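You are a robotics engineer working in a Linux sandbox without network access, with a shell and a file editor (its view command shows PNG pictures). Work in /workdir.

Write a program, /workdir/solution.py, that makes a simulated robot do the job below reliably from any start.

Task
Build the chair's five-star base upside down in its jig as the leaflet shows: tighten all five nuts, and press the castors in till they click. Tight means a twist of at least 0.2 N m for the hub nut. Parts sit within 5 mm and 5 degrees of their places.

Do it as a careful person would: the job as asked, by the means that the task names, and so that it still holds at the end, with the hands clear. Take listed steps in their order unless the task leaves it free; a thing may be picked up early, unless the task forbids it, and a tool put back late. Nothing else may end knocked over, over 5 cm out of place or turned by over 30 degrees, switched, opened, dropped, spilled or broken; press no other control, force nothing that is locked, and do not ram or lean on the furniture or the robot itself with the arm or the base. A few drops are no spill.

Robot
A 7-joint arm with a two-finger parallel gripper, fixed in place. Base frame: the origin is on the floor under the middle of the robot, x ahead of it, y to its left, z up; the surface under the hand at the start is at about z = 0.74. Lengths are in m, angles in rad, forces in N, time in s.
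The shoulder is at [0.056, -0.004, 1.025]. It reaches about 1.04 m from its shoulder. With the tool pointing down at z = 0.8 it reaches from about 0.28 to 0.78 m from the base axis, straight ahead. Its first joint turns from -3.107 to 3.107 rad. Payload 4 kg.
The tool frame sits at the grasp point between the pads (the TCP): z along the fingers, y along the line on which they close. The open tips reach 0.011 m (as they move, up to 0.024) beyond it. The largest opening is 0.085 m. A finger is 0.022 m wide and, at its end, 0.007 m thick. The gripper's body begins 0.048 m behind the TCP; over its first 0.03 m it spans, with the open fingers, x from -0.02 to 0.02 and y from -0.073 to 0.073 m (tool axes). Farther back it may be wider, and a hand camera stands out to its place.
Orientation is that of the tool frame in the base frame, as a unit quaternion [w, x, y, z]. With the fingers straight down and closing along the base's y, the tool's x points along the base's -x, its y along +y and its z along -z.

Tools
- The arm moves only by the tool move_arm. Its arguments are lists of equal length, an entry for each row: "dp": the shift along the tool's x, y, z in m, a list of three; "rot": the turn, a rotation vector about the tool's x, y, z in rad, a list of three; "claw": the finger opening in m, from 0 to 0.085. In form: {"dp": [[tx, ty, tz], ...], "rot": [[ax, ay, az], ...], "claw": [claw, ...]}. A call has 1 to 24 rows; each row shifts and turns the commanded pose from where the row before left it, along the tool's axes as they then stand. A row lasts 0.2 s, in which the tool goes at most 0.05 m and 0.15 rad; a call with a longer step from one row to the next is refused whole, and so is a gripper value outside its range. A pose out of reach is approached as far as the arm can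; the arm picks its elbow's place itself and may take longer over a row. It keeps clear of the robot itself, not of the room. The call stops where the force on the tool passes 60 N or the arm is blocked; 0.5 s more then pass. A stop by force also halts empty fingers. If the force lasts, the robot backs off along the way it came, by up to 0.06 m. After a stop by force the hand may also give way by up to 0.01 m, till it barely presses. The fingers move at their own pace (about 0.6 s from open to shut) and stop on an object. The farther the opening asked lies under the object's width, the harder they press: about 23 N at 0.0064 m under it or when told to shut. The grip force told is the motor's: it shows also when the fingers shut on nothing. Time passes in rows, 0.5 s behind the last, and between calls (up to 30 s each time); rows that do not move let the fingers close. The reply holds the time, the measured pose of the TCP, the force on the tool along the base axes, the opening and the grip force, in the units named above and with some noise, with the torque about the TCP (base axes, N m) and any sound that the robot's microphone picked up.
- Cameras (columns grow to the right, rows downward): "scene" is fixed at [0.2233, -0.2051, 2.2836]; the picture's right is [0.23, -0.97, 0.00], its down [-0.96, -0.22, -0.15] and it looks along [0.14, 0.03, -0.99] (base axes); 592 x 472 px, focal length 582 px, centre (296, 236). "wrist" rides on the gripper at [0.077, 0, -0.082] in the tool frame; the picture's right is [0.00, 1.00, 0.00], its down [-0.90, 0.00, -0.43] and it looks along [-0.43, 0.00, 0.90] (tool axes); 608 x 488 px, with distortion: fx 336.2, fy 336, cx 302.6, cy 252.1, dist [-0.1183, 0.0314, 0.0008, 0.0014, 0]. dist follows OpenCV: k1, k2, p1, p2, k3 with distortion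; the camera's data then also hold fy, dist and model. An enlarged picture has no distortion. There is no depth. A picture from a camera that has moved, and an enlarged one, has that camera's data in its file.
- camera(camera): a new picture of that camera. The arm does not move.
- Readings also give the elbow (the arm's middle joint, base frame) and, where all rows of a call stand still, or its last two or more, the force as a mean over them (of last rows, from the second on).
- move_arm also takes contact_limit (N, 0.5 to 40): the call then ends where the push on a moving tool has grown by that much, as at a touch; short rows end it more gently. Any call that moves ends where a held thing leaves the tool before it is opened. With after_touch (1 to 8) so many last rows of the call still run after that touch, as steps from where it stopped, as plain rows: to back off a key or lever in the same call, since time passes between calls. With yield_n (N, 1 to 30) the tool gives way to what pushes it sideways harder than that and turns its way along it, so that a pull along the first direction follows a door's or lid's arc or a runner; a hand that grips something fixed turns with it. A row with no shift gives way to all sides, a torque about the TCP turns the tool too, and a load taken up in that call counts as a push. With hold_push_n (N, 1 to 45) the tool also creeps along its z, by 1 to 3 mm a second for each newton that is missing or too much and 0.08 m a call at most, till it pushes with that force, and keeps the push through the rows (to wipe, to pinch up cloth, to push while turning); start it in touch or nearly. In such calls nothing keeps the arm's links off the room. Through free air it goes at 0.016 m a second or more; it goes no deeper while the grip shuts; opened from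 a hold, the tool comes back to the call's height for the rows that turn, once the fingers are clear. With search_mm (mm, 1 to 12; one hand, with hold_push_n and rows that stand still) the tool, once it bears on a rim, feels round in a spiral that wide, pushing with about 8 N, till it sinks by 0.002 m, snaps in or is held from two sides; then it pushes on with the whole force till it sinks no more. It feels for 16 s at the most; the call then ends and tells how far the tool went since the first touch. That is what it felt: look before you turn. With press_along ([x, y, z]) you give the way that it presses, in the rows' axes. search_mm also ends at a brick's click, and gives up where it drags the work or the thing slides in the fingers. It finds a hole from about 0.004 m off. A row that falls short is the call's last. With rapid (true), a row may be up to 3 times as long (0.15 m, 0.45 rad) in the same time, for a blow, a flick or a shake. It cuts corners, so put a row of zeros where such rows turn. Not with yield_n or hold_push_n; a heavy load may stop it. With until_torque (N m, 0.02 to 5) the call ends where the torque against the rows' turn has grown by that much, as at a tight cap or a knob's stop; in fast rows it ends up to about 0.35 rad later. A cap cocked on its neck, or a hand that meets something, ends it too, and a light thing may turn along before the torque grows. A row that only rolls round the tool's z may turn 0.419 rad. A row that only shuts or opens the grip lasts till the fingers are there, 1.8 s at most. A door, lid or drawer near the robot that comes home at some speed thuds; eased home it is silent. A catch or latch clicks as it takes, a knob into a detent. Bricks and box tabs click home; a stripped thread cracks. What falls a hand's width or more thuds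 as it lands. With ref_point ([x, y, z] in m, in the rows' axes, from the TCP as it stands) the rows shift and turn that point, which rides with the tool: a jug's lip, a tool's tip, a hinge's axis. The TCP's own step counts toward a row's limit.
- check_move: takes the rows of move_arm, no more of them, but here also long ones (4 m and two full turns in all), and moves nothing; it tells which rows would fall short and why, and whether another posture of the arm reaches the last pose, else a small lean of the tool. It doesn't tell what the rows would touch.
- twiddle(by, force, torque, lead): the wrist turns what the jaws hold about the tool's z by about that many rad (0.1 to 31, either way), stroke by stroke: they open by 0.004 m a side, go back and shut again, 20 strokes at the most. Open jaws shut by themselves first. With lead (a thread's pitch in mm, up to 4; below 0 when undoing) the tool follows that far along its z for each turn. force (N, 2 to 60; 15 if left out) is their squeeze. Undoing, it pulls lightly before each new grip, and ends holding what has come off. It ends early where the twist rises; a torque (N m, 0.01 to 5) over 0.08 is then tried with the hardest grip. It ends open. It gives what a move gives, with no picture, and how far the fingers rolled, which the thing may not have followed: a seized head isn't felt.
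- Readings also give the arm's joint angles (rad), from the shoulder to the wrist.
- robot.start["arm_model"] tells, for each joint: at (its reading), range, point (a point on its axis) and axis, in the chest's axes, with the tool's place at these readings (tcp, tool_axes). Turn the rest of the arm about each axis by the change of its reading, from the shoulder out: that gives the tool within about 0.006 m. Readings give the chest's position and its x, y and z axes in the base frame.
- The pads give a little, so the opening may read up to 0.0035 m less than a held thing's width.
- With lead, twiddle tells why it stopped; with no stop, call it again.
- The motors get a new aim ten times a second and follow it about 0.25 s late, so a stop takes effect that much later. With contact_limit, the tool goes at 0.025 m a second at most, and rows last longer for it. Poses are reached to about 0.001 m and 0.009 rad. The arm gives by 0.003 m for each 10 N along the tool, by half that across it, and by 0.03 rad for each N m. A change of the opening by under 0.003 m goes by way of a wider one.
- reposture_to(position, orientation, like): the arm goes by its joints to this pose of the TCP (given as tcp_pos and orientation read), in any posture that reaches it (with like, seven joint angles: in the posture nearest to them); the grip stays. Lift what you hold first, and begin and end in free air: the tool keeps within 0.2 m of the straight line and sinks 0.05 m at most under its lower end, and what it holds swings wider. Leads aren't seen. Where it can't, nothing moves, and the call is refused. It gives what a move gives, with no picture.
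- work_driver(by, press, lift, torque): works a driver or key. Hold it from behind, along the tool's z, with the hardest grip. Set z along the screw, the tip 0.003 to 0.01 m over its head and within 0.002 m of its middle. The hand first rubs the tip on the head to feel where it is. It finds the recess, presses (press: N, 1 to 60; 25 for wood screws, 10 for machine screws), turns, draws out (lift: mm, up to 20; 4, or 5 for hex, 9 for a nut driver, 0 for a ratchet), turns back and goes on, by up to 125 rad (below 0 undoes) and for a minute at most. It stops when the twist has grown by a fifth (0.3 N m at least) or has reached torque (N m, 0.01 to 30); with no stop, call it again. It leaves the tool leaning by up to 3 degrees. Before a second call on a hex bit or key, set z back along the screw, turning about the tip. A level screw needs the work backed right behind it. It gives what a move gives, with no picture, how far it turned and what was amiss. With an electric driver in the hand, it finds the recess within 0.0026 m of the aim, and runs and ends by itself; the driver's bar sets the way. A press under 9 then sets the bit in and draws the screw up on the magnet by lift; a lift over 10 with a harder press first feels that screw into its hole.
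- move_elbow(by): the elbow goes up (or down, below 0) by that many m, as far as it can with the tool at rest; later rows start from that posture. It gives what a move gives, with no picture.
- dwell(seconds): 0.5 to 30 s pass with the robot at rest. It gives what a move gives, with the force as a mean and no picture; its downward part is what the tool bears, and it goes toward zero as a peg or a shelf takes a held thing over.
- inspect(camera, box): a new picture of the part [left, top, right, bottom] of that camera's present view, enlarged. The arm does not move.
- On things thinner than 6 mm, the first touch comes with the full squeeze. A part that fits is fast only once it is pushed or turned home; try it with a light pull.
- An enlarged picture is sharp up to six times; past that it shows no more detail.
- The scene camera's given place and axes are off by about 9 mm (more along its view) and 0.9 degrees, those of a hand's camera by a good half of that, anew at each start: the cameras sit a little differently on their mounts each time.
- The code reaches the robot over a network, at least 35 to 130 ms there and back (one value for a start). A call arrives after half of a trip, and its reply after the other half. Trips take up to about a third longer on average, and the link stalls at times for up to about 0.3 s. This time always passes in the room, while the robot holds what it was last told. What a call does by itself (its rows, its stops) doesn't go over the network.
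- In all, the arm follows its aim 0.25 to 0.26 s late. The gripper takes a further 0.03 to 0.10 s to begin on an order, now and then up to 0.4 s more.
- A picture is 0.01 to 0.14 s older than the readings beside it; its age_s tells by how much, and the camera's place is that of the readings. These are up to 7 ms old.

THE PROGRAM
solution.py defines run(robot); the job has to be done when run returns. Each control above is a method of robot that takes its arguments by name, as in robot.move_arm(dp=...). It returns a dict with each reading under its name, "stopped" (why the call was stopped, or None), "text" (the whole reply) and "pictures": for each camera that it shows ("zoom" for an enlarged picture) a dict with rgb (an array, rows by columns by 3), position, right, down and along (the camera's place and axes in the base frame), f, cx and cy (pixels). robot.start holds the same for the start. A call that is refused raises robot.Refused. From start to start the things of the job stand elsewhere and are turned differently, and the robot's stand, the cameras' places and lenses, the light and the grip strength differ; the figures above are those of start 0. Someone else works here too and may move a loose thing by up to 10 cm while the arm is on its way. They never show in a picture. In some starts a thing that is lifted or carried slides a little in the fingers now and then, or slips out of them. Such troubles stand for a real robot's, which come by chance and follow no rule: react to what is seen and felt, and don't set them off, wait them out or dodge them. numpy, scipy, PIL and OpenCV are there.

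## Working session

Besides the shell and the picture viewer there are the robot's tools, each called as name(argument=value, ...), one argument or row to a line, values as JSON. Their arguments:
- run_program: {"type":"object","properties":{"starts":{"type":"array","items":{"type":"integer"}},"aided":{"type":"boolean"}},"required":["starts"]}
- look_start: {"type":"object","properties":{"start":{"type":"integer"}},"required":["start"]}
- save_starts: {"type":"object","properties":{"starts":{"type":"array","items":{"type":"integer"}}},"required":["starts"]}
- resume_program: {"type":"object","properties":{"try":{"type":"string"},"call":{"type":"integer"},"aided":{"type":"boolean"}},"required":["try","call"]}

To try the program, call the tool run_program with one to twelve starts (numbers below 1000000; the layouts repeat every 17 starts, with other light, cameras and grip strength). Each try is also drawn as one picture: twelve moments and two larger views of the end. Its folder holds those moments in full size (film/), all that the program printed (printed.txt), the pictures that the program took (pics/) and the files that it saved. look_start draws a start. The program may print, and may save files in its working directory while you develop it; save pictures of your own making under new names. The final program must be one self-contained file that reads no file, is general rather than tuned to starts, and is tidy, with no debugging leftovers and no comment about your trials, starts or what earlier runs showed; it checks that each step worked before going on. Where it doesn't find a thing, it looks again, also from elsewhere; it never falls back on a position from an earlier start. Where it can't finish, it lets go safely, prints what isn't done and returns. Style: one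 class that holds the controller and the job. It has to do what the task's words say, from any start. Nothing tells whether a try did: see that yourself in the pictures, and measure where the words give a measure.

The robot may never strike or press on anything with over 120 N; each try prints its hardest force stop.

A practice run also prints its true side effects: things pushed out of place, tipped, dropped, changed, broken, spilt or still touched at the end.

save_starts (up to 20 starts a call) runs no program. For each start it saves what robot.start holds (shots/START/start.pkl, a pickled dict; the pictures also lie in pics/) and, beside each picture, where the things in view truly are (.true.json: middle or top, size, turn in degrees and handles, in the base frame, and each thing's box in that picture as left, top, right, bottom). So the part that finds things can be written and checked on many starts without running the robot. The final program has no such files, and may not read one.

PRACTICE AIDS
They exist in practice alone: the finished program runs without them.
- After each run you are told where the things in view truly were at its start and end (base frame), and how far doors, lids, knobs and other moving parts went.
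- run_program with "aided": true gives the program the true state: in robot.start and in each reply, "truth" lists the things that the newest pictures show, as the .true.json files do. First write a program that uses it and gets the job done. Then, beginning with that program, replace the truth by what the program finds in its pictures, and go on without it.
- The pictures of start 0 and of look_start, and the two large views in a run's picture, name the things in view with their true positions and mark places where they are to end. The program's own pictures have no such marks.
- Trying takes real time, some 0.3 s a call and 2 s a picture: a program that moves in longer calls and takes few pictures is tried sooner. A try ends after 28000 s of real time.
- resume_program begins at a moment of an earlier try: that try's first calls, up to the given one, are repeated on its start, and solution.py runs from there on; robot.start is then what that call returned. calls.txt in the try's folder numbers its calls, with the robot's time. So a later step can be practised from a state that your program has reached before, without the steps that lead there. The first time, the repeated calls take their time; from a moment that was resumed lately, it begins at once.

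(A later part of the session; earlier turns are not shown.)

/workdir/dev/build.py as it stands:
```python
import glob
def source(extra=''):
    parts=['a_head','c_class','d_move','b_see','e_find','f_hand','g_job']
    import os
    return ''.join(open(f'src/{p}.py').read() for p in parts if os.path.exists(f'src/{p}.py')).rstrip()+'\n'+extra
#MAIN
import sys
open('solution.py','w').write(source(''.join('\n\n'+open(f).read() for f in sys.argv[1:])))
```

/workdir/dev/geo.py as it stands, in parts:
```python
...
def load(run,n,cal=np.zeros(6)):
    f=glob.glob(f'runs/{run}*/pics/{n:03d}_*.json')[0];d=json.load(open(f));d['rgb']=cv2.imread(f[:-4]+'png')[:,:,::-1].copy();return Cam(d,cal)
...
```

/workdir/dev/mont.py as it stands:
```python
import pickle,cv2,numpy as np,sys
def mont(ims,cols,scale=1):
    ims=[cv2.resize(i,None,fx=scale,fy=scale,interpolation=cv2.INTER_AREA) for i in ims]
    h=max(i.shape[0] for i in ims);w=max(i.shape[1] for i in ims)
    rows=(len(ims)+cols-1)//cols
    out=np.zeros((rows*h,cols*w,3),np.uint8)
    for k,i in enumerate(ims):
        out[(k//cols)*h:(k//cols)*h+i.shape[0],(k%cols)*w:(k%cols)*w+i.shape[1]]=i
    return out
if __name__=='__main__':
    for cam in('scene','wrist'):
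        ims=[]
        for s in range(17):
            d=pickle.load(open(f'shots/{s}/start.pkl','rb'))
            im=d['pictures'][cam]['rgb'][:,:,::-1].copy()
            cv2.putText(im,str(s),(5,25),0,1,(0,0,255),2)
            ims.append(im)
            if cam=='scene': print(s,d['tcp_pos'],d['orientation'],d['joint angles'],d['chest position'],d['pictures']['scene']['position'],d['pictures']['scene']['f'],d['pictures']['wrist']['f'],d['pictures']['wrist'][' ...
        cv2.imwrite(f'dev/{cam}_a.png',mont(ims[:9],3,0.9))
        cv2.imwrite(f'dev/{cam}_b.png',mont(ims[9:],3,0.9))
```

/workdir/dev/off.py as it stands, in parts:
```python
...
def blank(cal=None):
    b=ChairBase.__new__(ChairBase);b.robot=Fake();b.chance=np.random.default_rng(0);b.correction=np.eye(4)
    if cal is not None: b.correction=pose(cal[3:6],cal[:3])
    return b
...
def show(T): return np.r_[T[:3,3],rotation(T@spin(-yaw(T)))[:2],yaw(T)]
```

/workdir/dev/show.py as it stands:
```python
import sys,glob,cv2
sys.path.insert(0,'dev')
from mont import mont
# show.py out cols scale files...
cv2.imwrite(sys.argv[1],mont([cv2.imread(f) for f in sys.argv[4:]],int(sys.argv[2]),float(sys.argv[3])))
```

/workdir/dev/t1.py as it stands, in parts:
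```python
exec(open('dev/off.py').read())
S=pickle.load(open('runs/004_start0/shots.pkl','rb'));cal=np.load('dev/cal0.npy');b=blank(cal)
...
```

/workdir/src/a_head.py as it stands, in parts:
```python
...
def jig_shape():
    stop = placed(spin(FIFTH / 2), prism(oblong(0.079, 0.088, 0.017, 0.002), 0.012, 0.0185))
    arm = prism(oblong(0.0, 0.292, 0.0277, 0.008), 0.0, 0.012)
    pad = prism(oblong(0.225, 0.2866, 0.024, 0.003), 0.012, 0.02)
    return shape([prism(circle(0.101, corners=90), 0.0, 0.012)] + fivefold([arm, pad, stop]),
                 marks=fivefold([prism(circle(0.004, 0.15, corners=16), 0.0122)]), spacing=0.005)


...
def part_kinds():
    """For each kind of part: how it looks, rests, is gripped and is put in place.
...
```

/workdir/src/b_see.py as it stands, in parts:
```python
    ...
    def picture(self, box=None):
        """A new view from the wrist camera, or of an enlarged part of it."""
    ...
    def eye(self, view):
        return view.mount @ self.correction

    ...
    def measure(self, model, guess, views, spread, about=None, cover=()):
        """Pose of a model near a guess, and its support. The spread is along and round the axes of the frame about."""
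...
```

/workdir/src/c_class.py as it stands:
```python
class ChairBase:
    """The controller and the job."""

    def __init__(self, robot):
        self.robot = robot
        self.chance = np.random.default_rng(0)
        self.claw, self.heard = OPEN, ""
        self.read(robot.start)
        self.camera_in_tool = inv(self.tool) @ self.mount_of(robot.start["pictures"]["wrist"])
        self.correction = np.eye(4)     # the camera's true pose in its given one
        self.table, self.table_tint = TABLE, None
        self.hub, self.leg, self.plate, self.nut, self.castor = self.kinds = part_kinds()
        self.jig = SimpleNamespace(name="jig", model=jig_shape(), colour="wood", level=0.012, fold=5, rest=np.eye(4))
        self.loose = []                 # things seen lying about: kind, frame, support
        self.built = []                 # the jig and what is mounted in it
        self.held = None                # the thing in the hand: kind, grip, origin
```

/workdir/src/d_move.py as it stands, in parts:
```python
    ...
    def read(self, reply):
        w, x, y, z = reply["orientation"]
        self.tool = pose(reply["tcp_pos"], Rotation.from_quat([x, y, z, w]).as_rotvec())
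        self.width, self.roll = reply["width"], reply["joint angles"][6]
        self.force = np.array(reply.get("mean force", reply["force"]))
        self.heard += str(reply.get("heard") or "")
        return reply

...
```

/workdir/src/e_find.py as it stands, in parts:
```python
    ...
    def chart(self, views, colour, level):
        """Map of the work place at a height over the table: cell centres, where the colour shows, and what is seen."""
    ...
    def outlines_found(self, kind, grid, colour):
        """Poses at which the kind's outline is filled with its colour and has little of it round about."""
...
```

run_program(
  starts=[0,2],
)

```text
start 0: the program ran to its end; ended at 80 s after 33 calls; force stops 0; side effects: none; picture: runs/016_start0/film.png
truly, at the start (base frame, m): base hub middle [0.717, -0.482, 0.769], turned -51.0 degrees; clamp plate middle [0.473, -0.608, 0.751], turned -92.0 degrees; chair leg middle [0.397, 0.238, 0.759], turned 87.0 degrees; chair leg middle [0.457, 0.294, 0.759], turned 92.0 degrees; chair leg middle [0.522, 0.296, 0.759], turned 93.0 degrees; chair leg middle [0.597, 0.274, 0.759], turned 92.0 degrees; chair leg middle [0.738, 0.19, 0.759], turned 117.0 degrees; hub nut middle [0.282, -0.036, 0.747], turned -74.0 degrees; twin castor middle [0.33, -0.367, 0.791], turned -5.0 degrees; hub nut middle [0.431, 0.09, 0.747], turned -83.0 degrees; twin castor middle [0.33, -0.445, 0.791], turned 0.0 degrees; hub nut middle [0.292, 0.078, 0.747], turned -107.0 degrees; twin castor middle [0.33, -0.523, 0.791], turned 5.0 degrees; hub nut middle [0.401, 0.026, 0.747], turned -83.0 degrees; twin castor middle [0.33, -0.607, 0.791], turned -5.0 degrees; hub nut middle [0.346, 0.09, 0.747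], turned -101.0 degrees
truly, at the end (base frame, m): base hub middle [0.717, -0.482, 0.769], turned -51.0 degrees; clamp plate middle [0.473, -0.608, 0.751], turned -92.0 degrees; chair leg middle [0.397, 0.238, 0.759], turned 87.0 degrees; chair leg middle [0.457, 0.294, 0.759], turned 92.0 degrees; chair leg middle [0.522, 0.296, 0.759], turned 93.0 degrees; chair leg middle [0.597, 0.274, 0.759], turned 92.0 degrees; chair leg middle [0.738, 0.19, 0.759], turned 117.0 degrees; hub nut middle [0.282, -0.036, 0.747], turned -74.0 degrees; twin castor middle [0.33, -0.367, 0.791], turned -5.0 degrees; hub nut middle [0.431, 0.09, 0.747], turned -83.0 degrees; twin castor middle [0.33, -0.445, 0.791], turned 0.0 degrees; hub nut middle [0.292, 0.078, 0.747], turned -107.0 degrees; twin castor middle [0.33, -0.523, 0.791], turned 5.0 degrees; hub nut middle [0.401, 0.026, 0.747], turned -83.0 degrees; twin castor middle [0.33, -0.607, 0.791], turned -5.0 degrees; hub nut middle [0.346, 0.09, 0.747], turned -101.0 degrees
jig [ 0.5757 -0.1497  0.7404] 0.6323539548446466 cal [ 0.0014 -0.      0.0069] [-0.0026  0.001  -0.0042] tint [-0.2656 -0.0045] 36
hub [(0.723, -0.476, 0.05, 0.88), (0.481, -0.607, 0.6, 0.45)]
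leg [(0.461, 0.193, 1.61, 0.67), (0.529, 0.194, 1.63, 0.66), (0.6, 0.172, 1.6, 0.66), (0.392, 0.136, 1.51, 0.6), (0.784, 0.1, 2.05, 0.58), (0.226, -0.661, 1.56, 0.34)]
clamp plate [(0.725, -0.477, 0.05, 0.75), (0.481, -0.608, 0.6, 0.73)]
nut [(1.003, 0.001, 0.0, 0.64)]
castor [(0.312, -0.525, 0.09, 0.76), (0.311, -0.365, -0.09, 0.75), (0.312, -0.605, -0.09, 0.74), (0.311, -0.445, 0.0, 0.66), (0.615, 0.716, -1.49, 0.42), (0.316, -0.705, 0.14, 0.42), (0.523, 0.828, -0.9, 0.32)]

start 2: the program ran to its end; ended at 86 s after 34 calls; force stops 0; side effects: none; picture: runs/016_start2/film.png
truly, at the start (base frame, m): base hub middle [0.723, -0.332, 0.769], turned -113.0 degrees; clamp plate middle [0.485, -0.383, 0.751], turned -99.0 degrees; chair leg middle [0.369, 0.531, 0.759], turned 87.0 degrees; chair leg middle [0.424, 0.507, 0.759], turned 90.0 degrees; chair leg middle [0.511, 0.524, 0.759], turned 88.0 degrees; chair leg middle [0.606, 0.396, 0.759], turned 84.0 degrees; chair leg middle [0.734, 0.39, 0.759], turned 97.0 degrees; hub nut middle [0.311, 0.136, 0.747], turned -96.0 degrees; twin castor middle [0.33, -0.167, 0.791], turned -5.0 degrees; hub nut middle [0.409, 0.113, 0.747], turned -83.0 degrees; twin castor middle [0.33, -0.245, 0.791], turned 0.0 degrees; hub nut middle [0.301, 0.286, 0.747], turned -58.0 degrees; twin castor middle [0.33, -0.323, 0.791], turned 5.0 degrees; hub nut middle [0.341, 0.351, 0.747], turned -74.0 degrees; twin castor middle [0.33, -0.407, 0.791], turned -5.0 degrees; hub nut middle [0.308, 0.412, 0.747], turned -67.0 degrees
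truly, at the end (base frame, m): base hub middle [0.723, -0.332, 0.769], turned -113.0 degrees; clamp plate middle [0.485, -0.383, 0.751], turned -99.0 degrees; chair leg middle [0.369, 0.531, 0.759], turned 87.0 degrees; chair leg middle [0.424, 0.507, 0.759], turned 90.0 degrees; chair leg middle [0.511, 0.524, 0.759], turned 88.0 degrees; chair leg middle [0.606, 0.396, 0.759], turned 84.0 degrees; chair leg middle [0.734, 0.39, 0.759], turned 97.0 degrees; hub nut middle [0.311, 0.136, 0.747], turned -96.0 degrees; twin castor middle [0.33, -0.167, 0.791], turned -5.0 degrees; hub nut middle [0.409, 0.113, 0.747], turned -83.0 degrees; twin castor middle [0.33, -0.245, 0.791], turned 0.0 degrees; hub nut middle [0.301, 0.286, 0.747], turned -58.0 degrees; twin castor middle [0.33, -0.323, 0.791], turned 5.0 degrees; hub nut middle [0.341, 0.351, 0.747], turned -74.0 degrees; twin castor middle [0.33, -0.407, 0.791], turned -5.0 degrees; hub nut middle [0.308, 0.412, 0.747], turned -67.0 degrees
jig [0.5753 0.0504 0.7405] 0.6280195728373408 cal [ 0.0047 -0.0012  0.0066] [ 0.0008  0.0061 -0.0069] tint [-0.2285 -0.0248] 39
hub [(0.73, -0.334, 0.23, 0.82), (0.493, -0.384, 0.47, 0.46), (0.922, 0.29, -0.05, 0.36)]
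leg [(0.747, 0.289, 1.7, 0.69), (0.595, 0.295, 1.46, 0.66), (0.508, 0.423, 1.54, 0.66), (0.425, 0.406, 1.58, 0.61), (0.366, 0.429, 1.53, 0.55)]
clamp plate [(0.732, -0.335, 0.23, 0.74), (0.493, -0.384, 0.47, 0.66)]
nut [(0.311, 0.136, 0.07, 0.87), (0.409, 0.114, 0.06, 0.83), (0.301, 0.288, 0.06, 0.79), (0.994, 0.322, -0.01, 0.69)]
castor [(0.312, -0.165, -0.09, 0.7), (0.311, -0.405, -0.09, 0.68), (0.311, -0.485, -0.0, 0.67), (0.311, -0.244, -0.01, 0.67), (0.311, -0.324, 0.08, 0.63), (1.021, 0.038, -1.87, 0.58)]
```

```bash
cd /workdir; python3 dev/show.py dev/v.png 4 .72 $(ls runs/016_start0/pics/*wrist.png | tail -16)
```

```text
(no output)
```

View /workdir/dev/v.png

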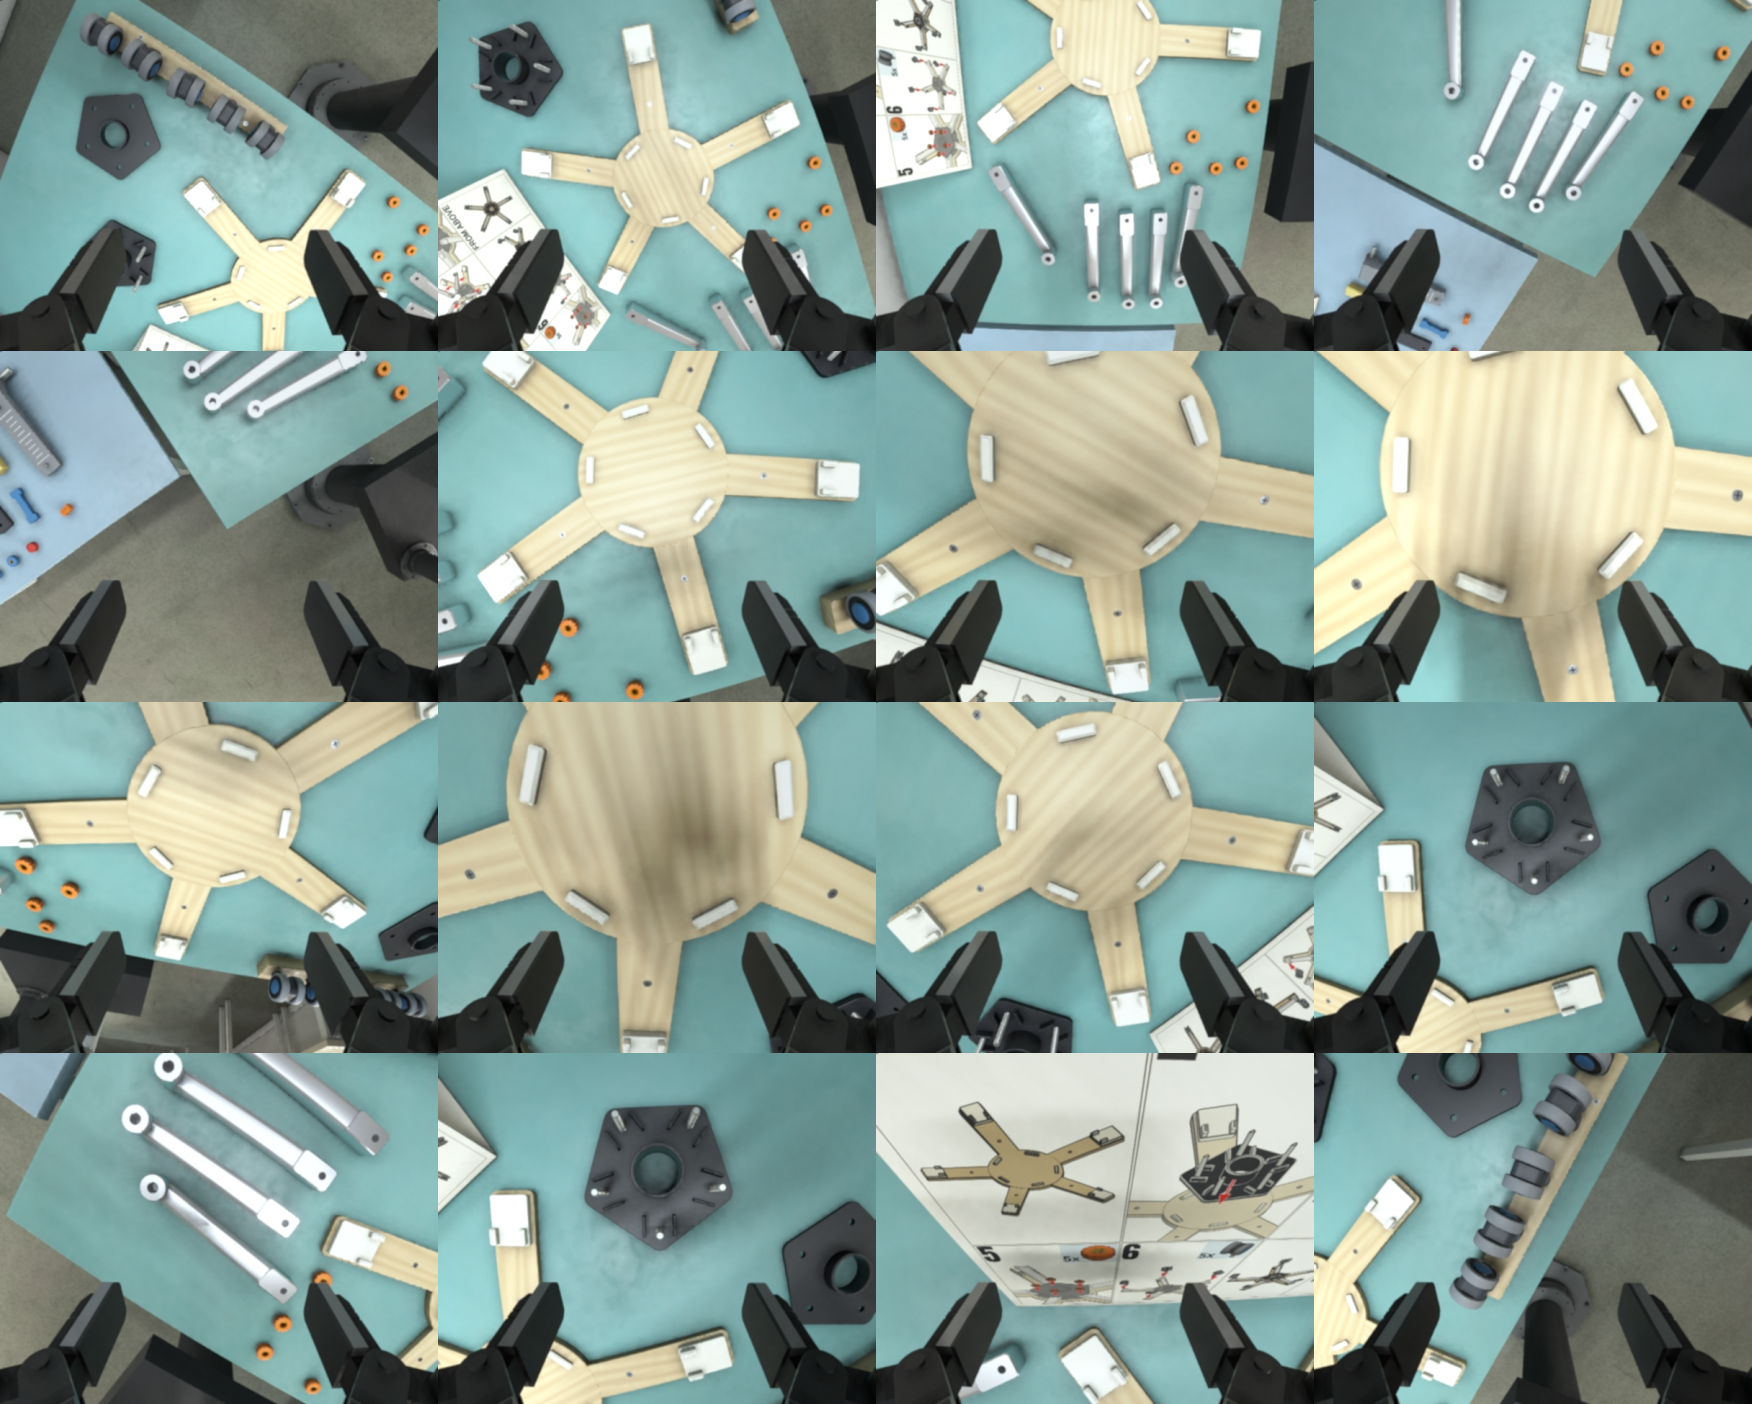

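```bash
cd /workdir; cat >> dev/off.py <<'E'
def replay(run):
    st=pickle.load(open(f'runs/{run}/state.pkl','rb'));b=blank();b.correction=st['cal'];b.table_tint=st['tint'];b.table=st['jig'][2,3];b.camera_in_tool=st['cam']
    b.hub,b.leg,b.plate,b.nut,b.castor=b.kinds=part_kinds();b.jig=SimpleNamespace(name="jig", model=jig_shape(), colour="wood", level=0.012, fold=5, rest=np.eye(4))
    b.built=[SimpleNamespace(kind=b.jig,frame=st['jig'])];b.loose=[];b.held=None
    fs=[f for f in sorted(glob.glob(f'runs/{run}/pics/*.json'),key=lambda f:int(os.path.basename(f).split('_')[0])) if '/000_' not in f and 'true' not in f and 'scene' not in f];V=[]
    for f,(tool,w) in zip(fs,st['log']):
        d=json.load(open(f));d['rgb']=cv2.imread(f[:-4]+'png')[:,:,::-1].copy();b.robot.d=d;b.tool=tool;b.width=w;v=b.picture();v.rgb=d['rgb'];V.append(v)
    return b,V,st
E
cat > dev/t2.py <<'E'
exec(open('dev/off.py').read())
b,V,st=replay('016_start0')
ims=[]
for c,l in(('table',0),('grey',.03),('wood',.012),('orange',.011)):
    g,m,s=b.chart(V[:5],c,l);ims.append(cv2.cvtColor((m*215+40*s).clip(0,255).astype(np.uint8)[::-1,::-1],cv2.COLOR_GRAY2BGR))
cv2.imwrite('dev/v.png',mont(ims,2,1.3))
for T in b.outlines_found(b.nut,g,m): print(show(T),b.measure(b.nut.model,T,V[:5],(.008,.008,0,0,0,.26))[1])
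E
python3 dev/t2.py
```

```text
[1.     0.001  0.7404 0.     0.     0.    ] 0.6405929
```

View /workdir/dev/v.png

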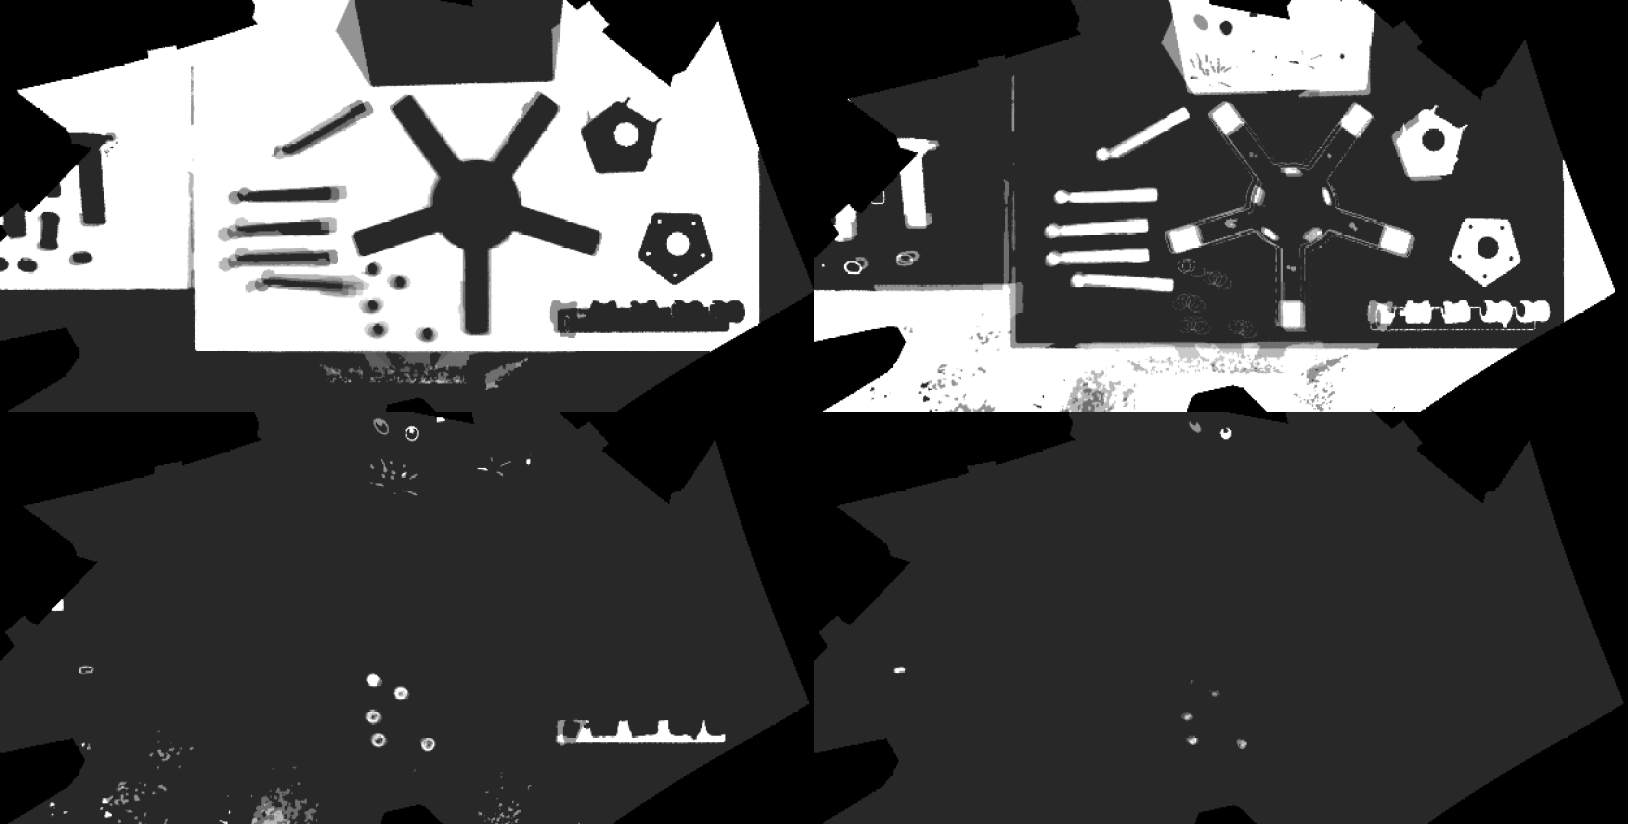

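```bash
cd /workdir; ls; ls src dev runs; wc -l src/*; cat src/a_head.py
```

```text
dev
pics
runs
shots
solution.py
src
start0
dev:
a1.py
base0.py
build.py
cal0.npy
cal0.py
dims1.py
dims2.py
dims3.py
geo.py
hubplan.py
kin.py
mont.py
off.py
r1.py
scene_a.png
scene_b.png
show.py
t1.py
t2.py
truths.py
v.png
v1.png
v2.png
v3.png
wrist_a.png
wrist_b.png
x.py

runs:
002_start0
003_start0
004_start0
005_start0
006_start0
007_start0
008_start0
009_start0
010_start0
011_start0
012_start0
013_start0
014_start0
015_start0
016_start0
016_start2

src:
a_head.py
b_see.py
c_class.py
d_move.py
e_find.py
  235 src/a_head.py
  149 src/b_see.py
   17 src/c_class.py
   99 src/d_move.py
  144 src/e_find.py
  644 total
"""Builds a chair's five-star base upside down in its jig: hub, legs, clamp plate, nuts, castors.

Every part is a model made of convex solids. The wrist camera finds a part by its colour and outline and
measures it, on the table and again in the hand, by fitting the model's edges to the picture. Poses are
4x4 matrices in the base frame. A step that fails raises RuntimeError and is tried again from a new look.
"""
from itertools import product
from types import SimpleNamespace

import cv2
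import numpy as np
from numpy.linalg import inv, norm
from scipy import ndimage
from scipy.spatial import ConvexHull
from scipy.spatial.transform import Rotation

UP = np.array([0.0, 0.0, 1.0])
FIFTH = 2 * np.pi / 5
TABLE = 0.74                   # rough height of the table; the jig gives the exact one
SHOULDER = np.array([0.06, 0.0, 1.025])
WRIST = 0.3095                 # from the wrist joint to the TCP
SPAN = (0.255, 0.725)          # usable distances from the shoulder to the wrist joint
OPEN = 0.085
CELL = 0.003                   # grid of the colour maps

STUD_CIRCLE, STUD_TOP = 0.066, 0.0595      # on the hub, from its underside
LEG_LENGTH, SOCKET_TOP = 0.204, 0.038      # on a leg, from the foot of its root hole
AXLE = (0.019, 0.0, 0.063)                 # on a castor, from the end of its stem
PITCH_MM = 1.25


def pose(at=(0, 0, 0), turn=(0, 0, 0)):
    """Pose from a position and a rotation vector."""
    result = np.eye(4)
    result[:3, :3], result[:3, 3] = Rotation.from_rotvec(turn).as_matrix(), at
    return result


def spin(angle):
    return pose(turn=angle * UP)


def raised(frame, height):
    return pose(height * UP) @ frame


def placed(frame, points):
    return np.asarray(points) @ frame[:3, :3].T + frame[:3, 3]


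def rotation(frame):
    return Rotation.from_matrix(frame[:3, :3]).as_rotvec()


def yaw(frame):
    return np.arctan2(frame[1, 0] - frame[0, 1] * np.sign(frame[2, 2]),
                      frame[0, 0] + frame[1, 1] * np.sign(frame[2, 2]))


def tilt(frame):
    return np.arccos(np.clip(frame[2, 2], -1, 1))


def wrap(angle):
    return (angle + np.pi) % (2 * np.pi) - np.pi


def polar(point):
    """Bearing and distance of a point from the arm's first joint."""
    x, y = point[:2] - SHOULDER[:2]
    return np.arctan2(y, x), np.hypot(x, y)


def around(bearing, distance, height):
    return np.array([SHOULDER[0] + distance * np.cos(bearing), SHOULDER[1] + distance * np.sin(bearing), height])


def hand_pose(at, heading, lean=0.0, side=0.0):
    """Fingers down, camera towards heading; lean swings the fingertips that way, side to the left of it."""
    return pose(at, heading * UP) @ pose(turn=(0, -lean, 0)) @ pose(turn=(np.pi + side, 0, 0))


def in_reach(tool):
    return SPAN[0] < norm(placed(tool, (0, 0, -WRIST)) - SHOULDER) < SPAN[1]


def fingertip(width):
    """How far the fingertips reach beyond the TCP at this opening."""
    return np.sqrt(0.0575 ** 2 - (width / 2 - 0.0057) ** 2) - 0.033


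def circle(radius, x=0.0, y=0.0, corners=32):
    angles = np.arange(corners) * 2 * np.pi / corners
    return (x, y) + radius / np.cos(np.pi / corners) * np.c_[np.cos(angles), np.sin(angles)]


def rounded(centres, radius):
    """Outline of a convex polygon whose corners are arcs about these centres."""
    points = np.vstack([circle(radius, x, y, 20) for x, y in centres])
    return points[ConvexHull(points).vertices]


def oblong(start, end, half, radius):
    return rounded(product((start + radius, end - radius), (radius - half, half - radius)), radius)


def prism(outline, *heights):
    return np.vstack([np.c_[outline, np.full(len(outline), z)] for z in heights])


def fivefold(solids):
    return [placed(spin(k * FIFTH), solid) for k in range(5) for solid in solids]


def outside(body, points):
    """How far points lie outside a convex body."""
    return (points @ body.planes[:, :3].T + body.planes[:, 3]).max(1)


def edge_samples(start, end, one, other, spacing):
    """Samples of an edge: place, direction and the normals of the two faces that meet there."""
    count = max(1, round(norm(end - start) / spacing))
    return [(start + (k + 0.5) / count * (end - start), (end - start) / norm(end - start), one, other)
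            for k in range(count)]


def convex_body(corners, spacing):
    hull = ConvexHull(corners)
    normals, edges = hull.equations[:, :3], []
    for (face, k), other in np.ndenumerate(hull.neighbors):
        if other > face and normals[face] @ normals[other] < 0.9999:
            edges += edge_samples(*corners[np.delete(hull.simplices[face], k)], normals[face], normals[other], spacing)
    middle = corners.mean(0)
    return SimpleNamespace(corners=corners, planes=np.unique(hull.equations.round(6), axis=0), edges=np.array(edges),
                           middle=middle, radius=norm(corners - middle, axis=1).max())


def shape(solids, marks=(), bores=(), spacing=0.003):
    """Model from the corners of convex solids and from outlines on top faces; of a bore only the near side shows."""
    bodies, edges = [convex_body(corners, spacing) for corners in solids], []
    for body in bodies:
        gaps = [outside(other, body.edges[:, 0]) for other in bodies if other is not body]
        edges += list(body.edges[np.min(gaps, axis=0) > 1e-4] if gaps else body.edges)
    for outline, is_bore in [(mark, False) for mark in marks] + [(bore, True) for bore in bores]:
        for start, end in zip(outline, np.roll(outline, -1, 0)):
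            edges += edge_samples(start, end, UP, np.cross(UP, end - start) if is_bore else -UP, spacing)
    return SimpleNamespace(bodies=bodies, edges=np.array(edges), corners=np.vstack(solids))


def jig_shape():
    stop = placed(spin(FIFTH / 2), prism(oblong(0.079, 0.088, 0.017, 0.002), 0.012, 0.0185))
    arm = prism(oblong(0.0, 0.292, 0.0277, 0.008), 0.0, 0.012)
    pad = prism(oblong(0.225, 0.2866, 0.024, 0.003), 0.012, 0.02)
    return shape([prism(circle(0.101, corners=90), 0.0, 0.012)] + fivefold([arm, pad, stop]),
                 marks=fivefold([prism(circle(0.004, 0.15, corners=16), 0.0122)]), spacing=0.005)


def stud_solid(x):
    shank, end = circle(0.004, x, corners=16), circle(0.003, x, corners=16)
    return np.vstack([prism(shank, 0.008, STUD_TOP - 0.001), prism(end, STUD_TOP)])


def pentagon_shape(thickness, collar, solids=(), bores=()):
    outline = rounded([0.0785 * spin(k * FIFTH)[:2, 0] for k in range(5)], 0.014)
    return shape([prism(outline, 0.0, thickness), prism(circle(0.0285), 0.0, collar)] + fivefold(solids),
                 bores=[prism(circle(0.025), collar)] + fivefold(bores))


def leg_shape():
    top = prism(oblong(-0.0135, 0.0335, 0.0135, 0.003), 0.032)
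    root = np.vstack([prism(oblong(-0.015, 0.035, 0.015, 0.0045), 0.0, 0.0305), top])
    shaft = np.array([(x, side * (half - inset), z)
                      for x, half, height in ((0.035, 0.015, 0.031), (0.192, 0.0115, 0.024))
                      for side, (inset, z) in product((1, -1), ((0, 0), (0, height - 0.004), (0.004, height)))])
    boss = circle(0.0146, LEG_LENGTH)
    return shape([root, shaft, prism(boss, 0.0, SOCKET_TOP)],
                 marks=[top, prism(circle(0.0045, corners=24), 0.032), prism(boss, SOCKET_TOP),
                        prism(circle(0.0062, LEG_LENGTH, corners=24), SOCKET_TOP)])


def castor_shape():
    upright = pose(AXLE, (np.pi / 2, 0, 0))
    wheels = [np.vstack([prism(circle(0.0248), 0.0105 * side, 0.0228 * side),
                         prism(circle(0.0238), 0.0098 * side, 0.024 * side)]) for side in (1, -1)]
    caps = [prism(circle(0.012), 0.024 * side, 0.0255 * side) for side in (1, -1)]
    stem = np.vstack([prism(circle(0.0053), 0.003, 0.022), prism(circle(0.004), 0.0)])
    housing = prism(oblong(-0.02, 0.02, 0.019, 0.008), -0.0099, 0.0099)
    barrel = prism(circle(0.0098), 0.022, 0.056)
    return shape([placed(upright, solid) for solid in wheels + caps + [housing]] + [stem, barrel], spacing=0.002)


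def nut_shape():
    body = np.vstack([prism(circle(0.0125, corners=12), 0.0015, 0.0125), prism(circle(0.011, corners=12), 0.0, 0.014)])
    return shape([body], marks=[prism(circle(0.0056, corners=24), 0.014)], spacing=0.0015)


def hand_shape(width):
    inner, tip = width / 2, fingertip(width)
    links = [(0.011, [(inner, tip), (inner + 0.007, tip), (inner + 0.013, tip - 0.0375), (inner, tip - 0.0375)]),
             (0.0135, [(inner + 0.013, tip - 0.033), (inner + 0.031, tip - 0.048), (0.07, -0.085), (0.02, -0.08)]),
             (0.0195, [(inner + 0.003, tip - 0.04), (inner + 0.014, tip - 0.044), (0.02, -0.08), (0.01, -0.07)])]
    fingers = [np.array([(x, side * y, z) for x in (half, -half) for y, z in outline])
               for (half, outline), side in product(links, (1, -1))]
    return shape(fingers + [prism(circle(0.04, corners=12), -0.078, -0.16)], spacing=0.005)


def part_kinds():
    """For each kind of part: how it looks, rests, is gripped and is put in place.

    level: height of its outline. fold: its symmetry. pinch: the point between the pads. floor: height that the
    fingertips go down to. headings: where the camera may be, from the part's x. entry: height over its seat at which
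    the close fit begins. pins: the points that have to line up there. feel: the push that tells a miss.
    """
    studs = [placed(spin(k * FIFTH), (STUD_CIRCLE, 0, 0)) for k in range(5)]
    all_round = np.radians(np.arange(0, 360, 9))
    hub = SimpleNamespace(
        name="hub", model=pentagon_shape(0.008, 0.0395, solids=[stud_solid(STUD_CIRCLE)]), colour="grey",
        level=0.006, fold=5, rest=np.eye(4), pinch=(0, 0, 0.032), floor=0.018, width=0.0565, opening=0.072,
        headings=all_round, twist=0.08, support=0.3, entry=0.008, pins=studs, feel=3.0)
    plate = SimpleNamespace(
        name="clamp plate", model=pentagon_shape(0.005, 0.022, bores=[prism(circle(0.0045, STUD_CIRCLE, corners=16), 0.005)]),
        colour="grey", level=0.005, fold=5, rest=np.eye(4), pinch=(0, 0, 0.016), floor=0.008, width=0.0565,
        opening=0.072, headings=all_round, twist=0.08, support=0.3, entry=0.019, pins=studs, feel=2.0)
    leg = SimpleNamespace(
        name="leg", model=leg_shape(), colour="grey", level=0.03, fold=1, rest=np.eye(4), pinch=(0.078, 0, 0.016),
        floor=0.004, width=0.0283, opening=0.042, headings=[np.pi], twist=0.06, support=0.3, entry=STUD_TOP - 0.008, pins=[(0, 0, 0)], feel=0.75)
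    nut = SimpleNamespace(
        name="nut", model=nut_shape(), colour="orange", level=0.011, fold=12, rest=np.eye(4), pinch=(0, 0, 0.008),
        floor=0.0025, width=0.0255, opening=0.038, headings=all_round, twist=0.26, support=0.2, entry=0.0065, pins=[(0, 0, 0)], feel=1.5)
    castor = SimpleNamespace(
        name="castor", model=castor_shape(), colour="grey", level=0.075, fold=1, rest=pose((0, 0, 0.0085), (0, 0.05, 0)),
        pinch=AXLE, floor=0.04, width=0.052, opening=0.064, headings=[np.pi], twist=0.25, support=0.3, entry=0.021, pins=[(0, 0, 0)], feel=2.0)
    return hub, leg, plate, nut, castor
```

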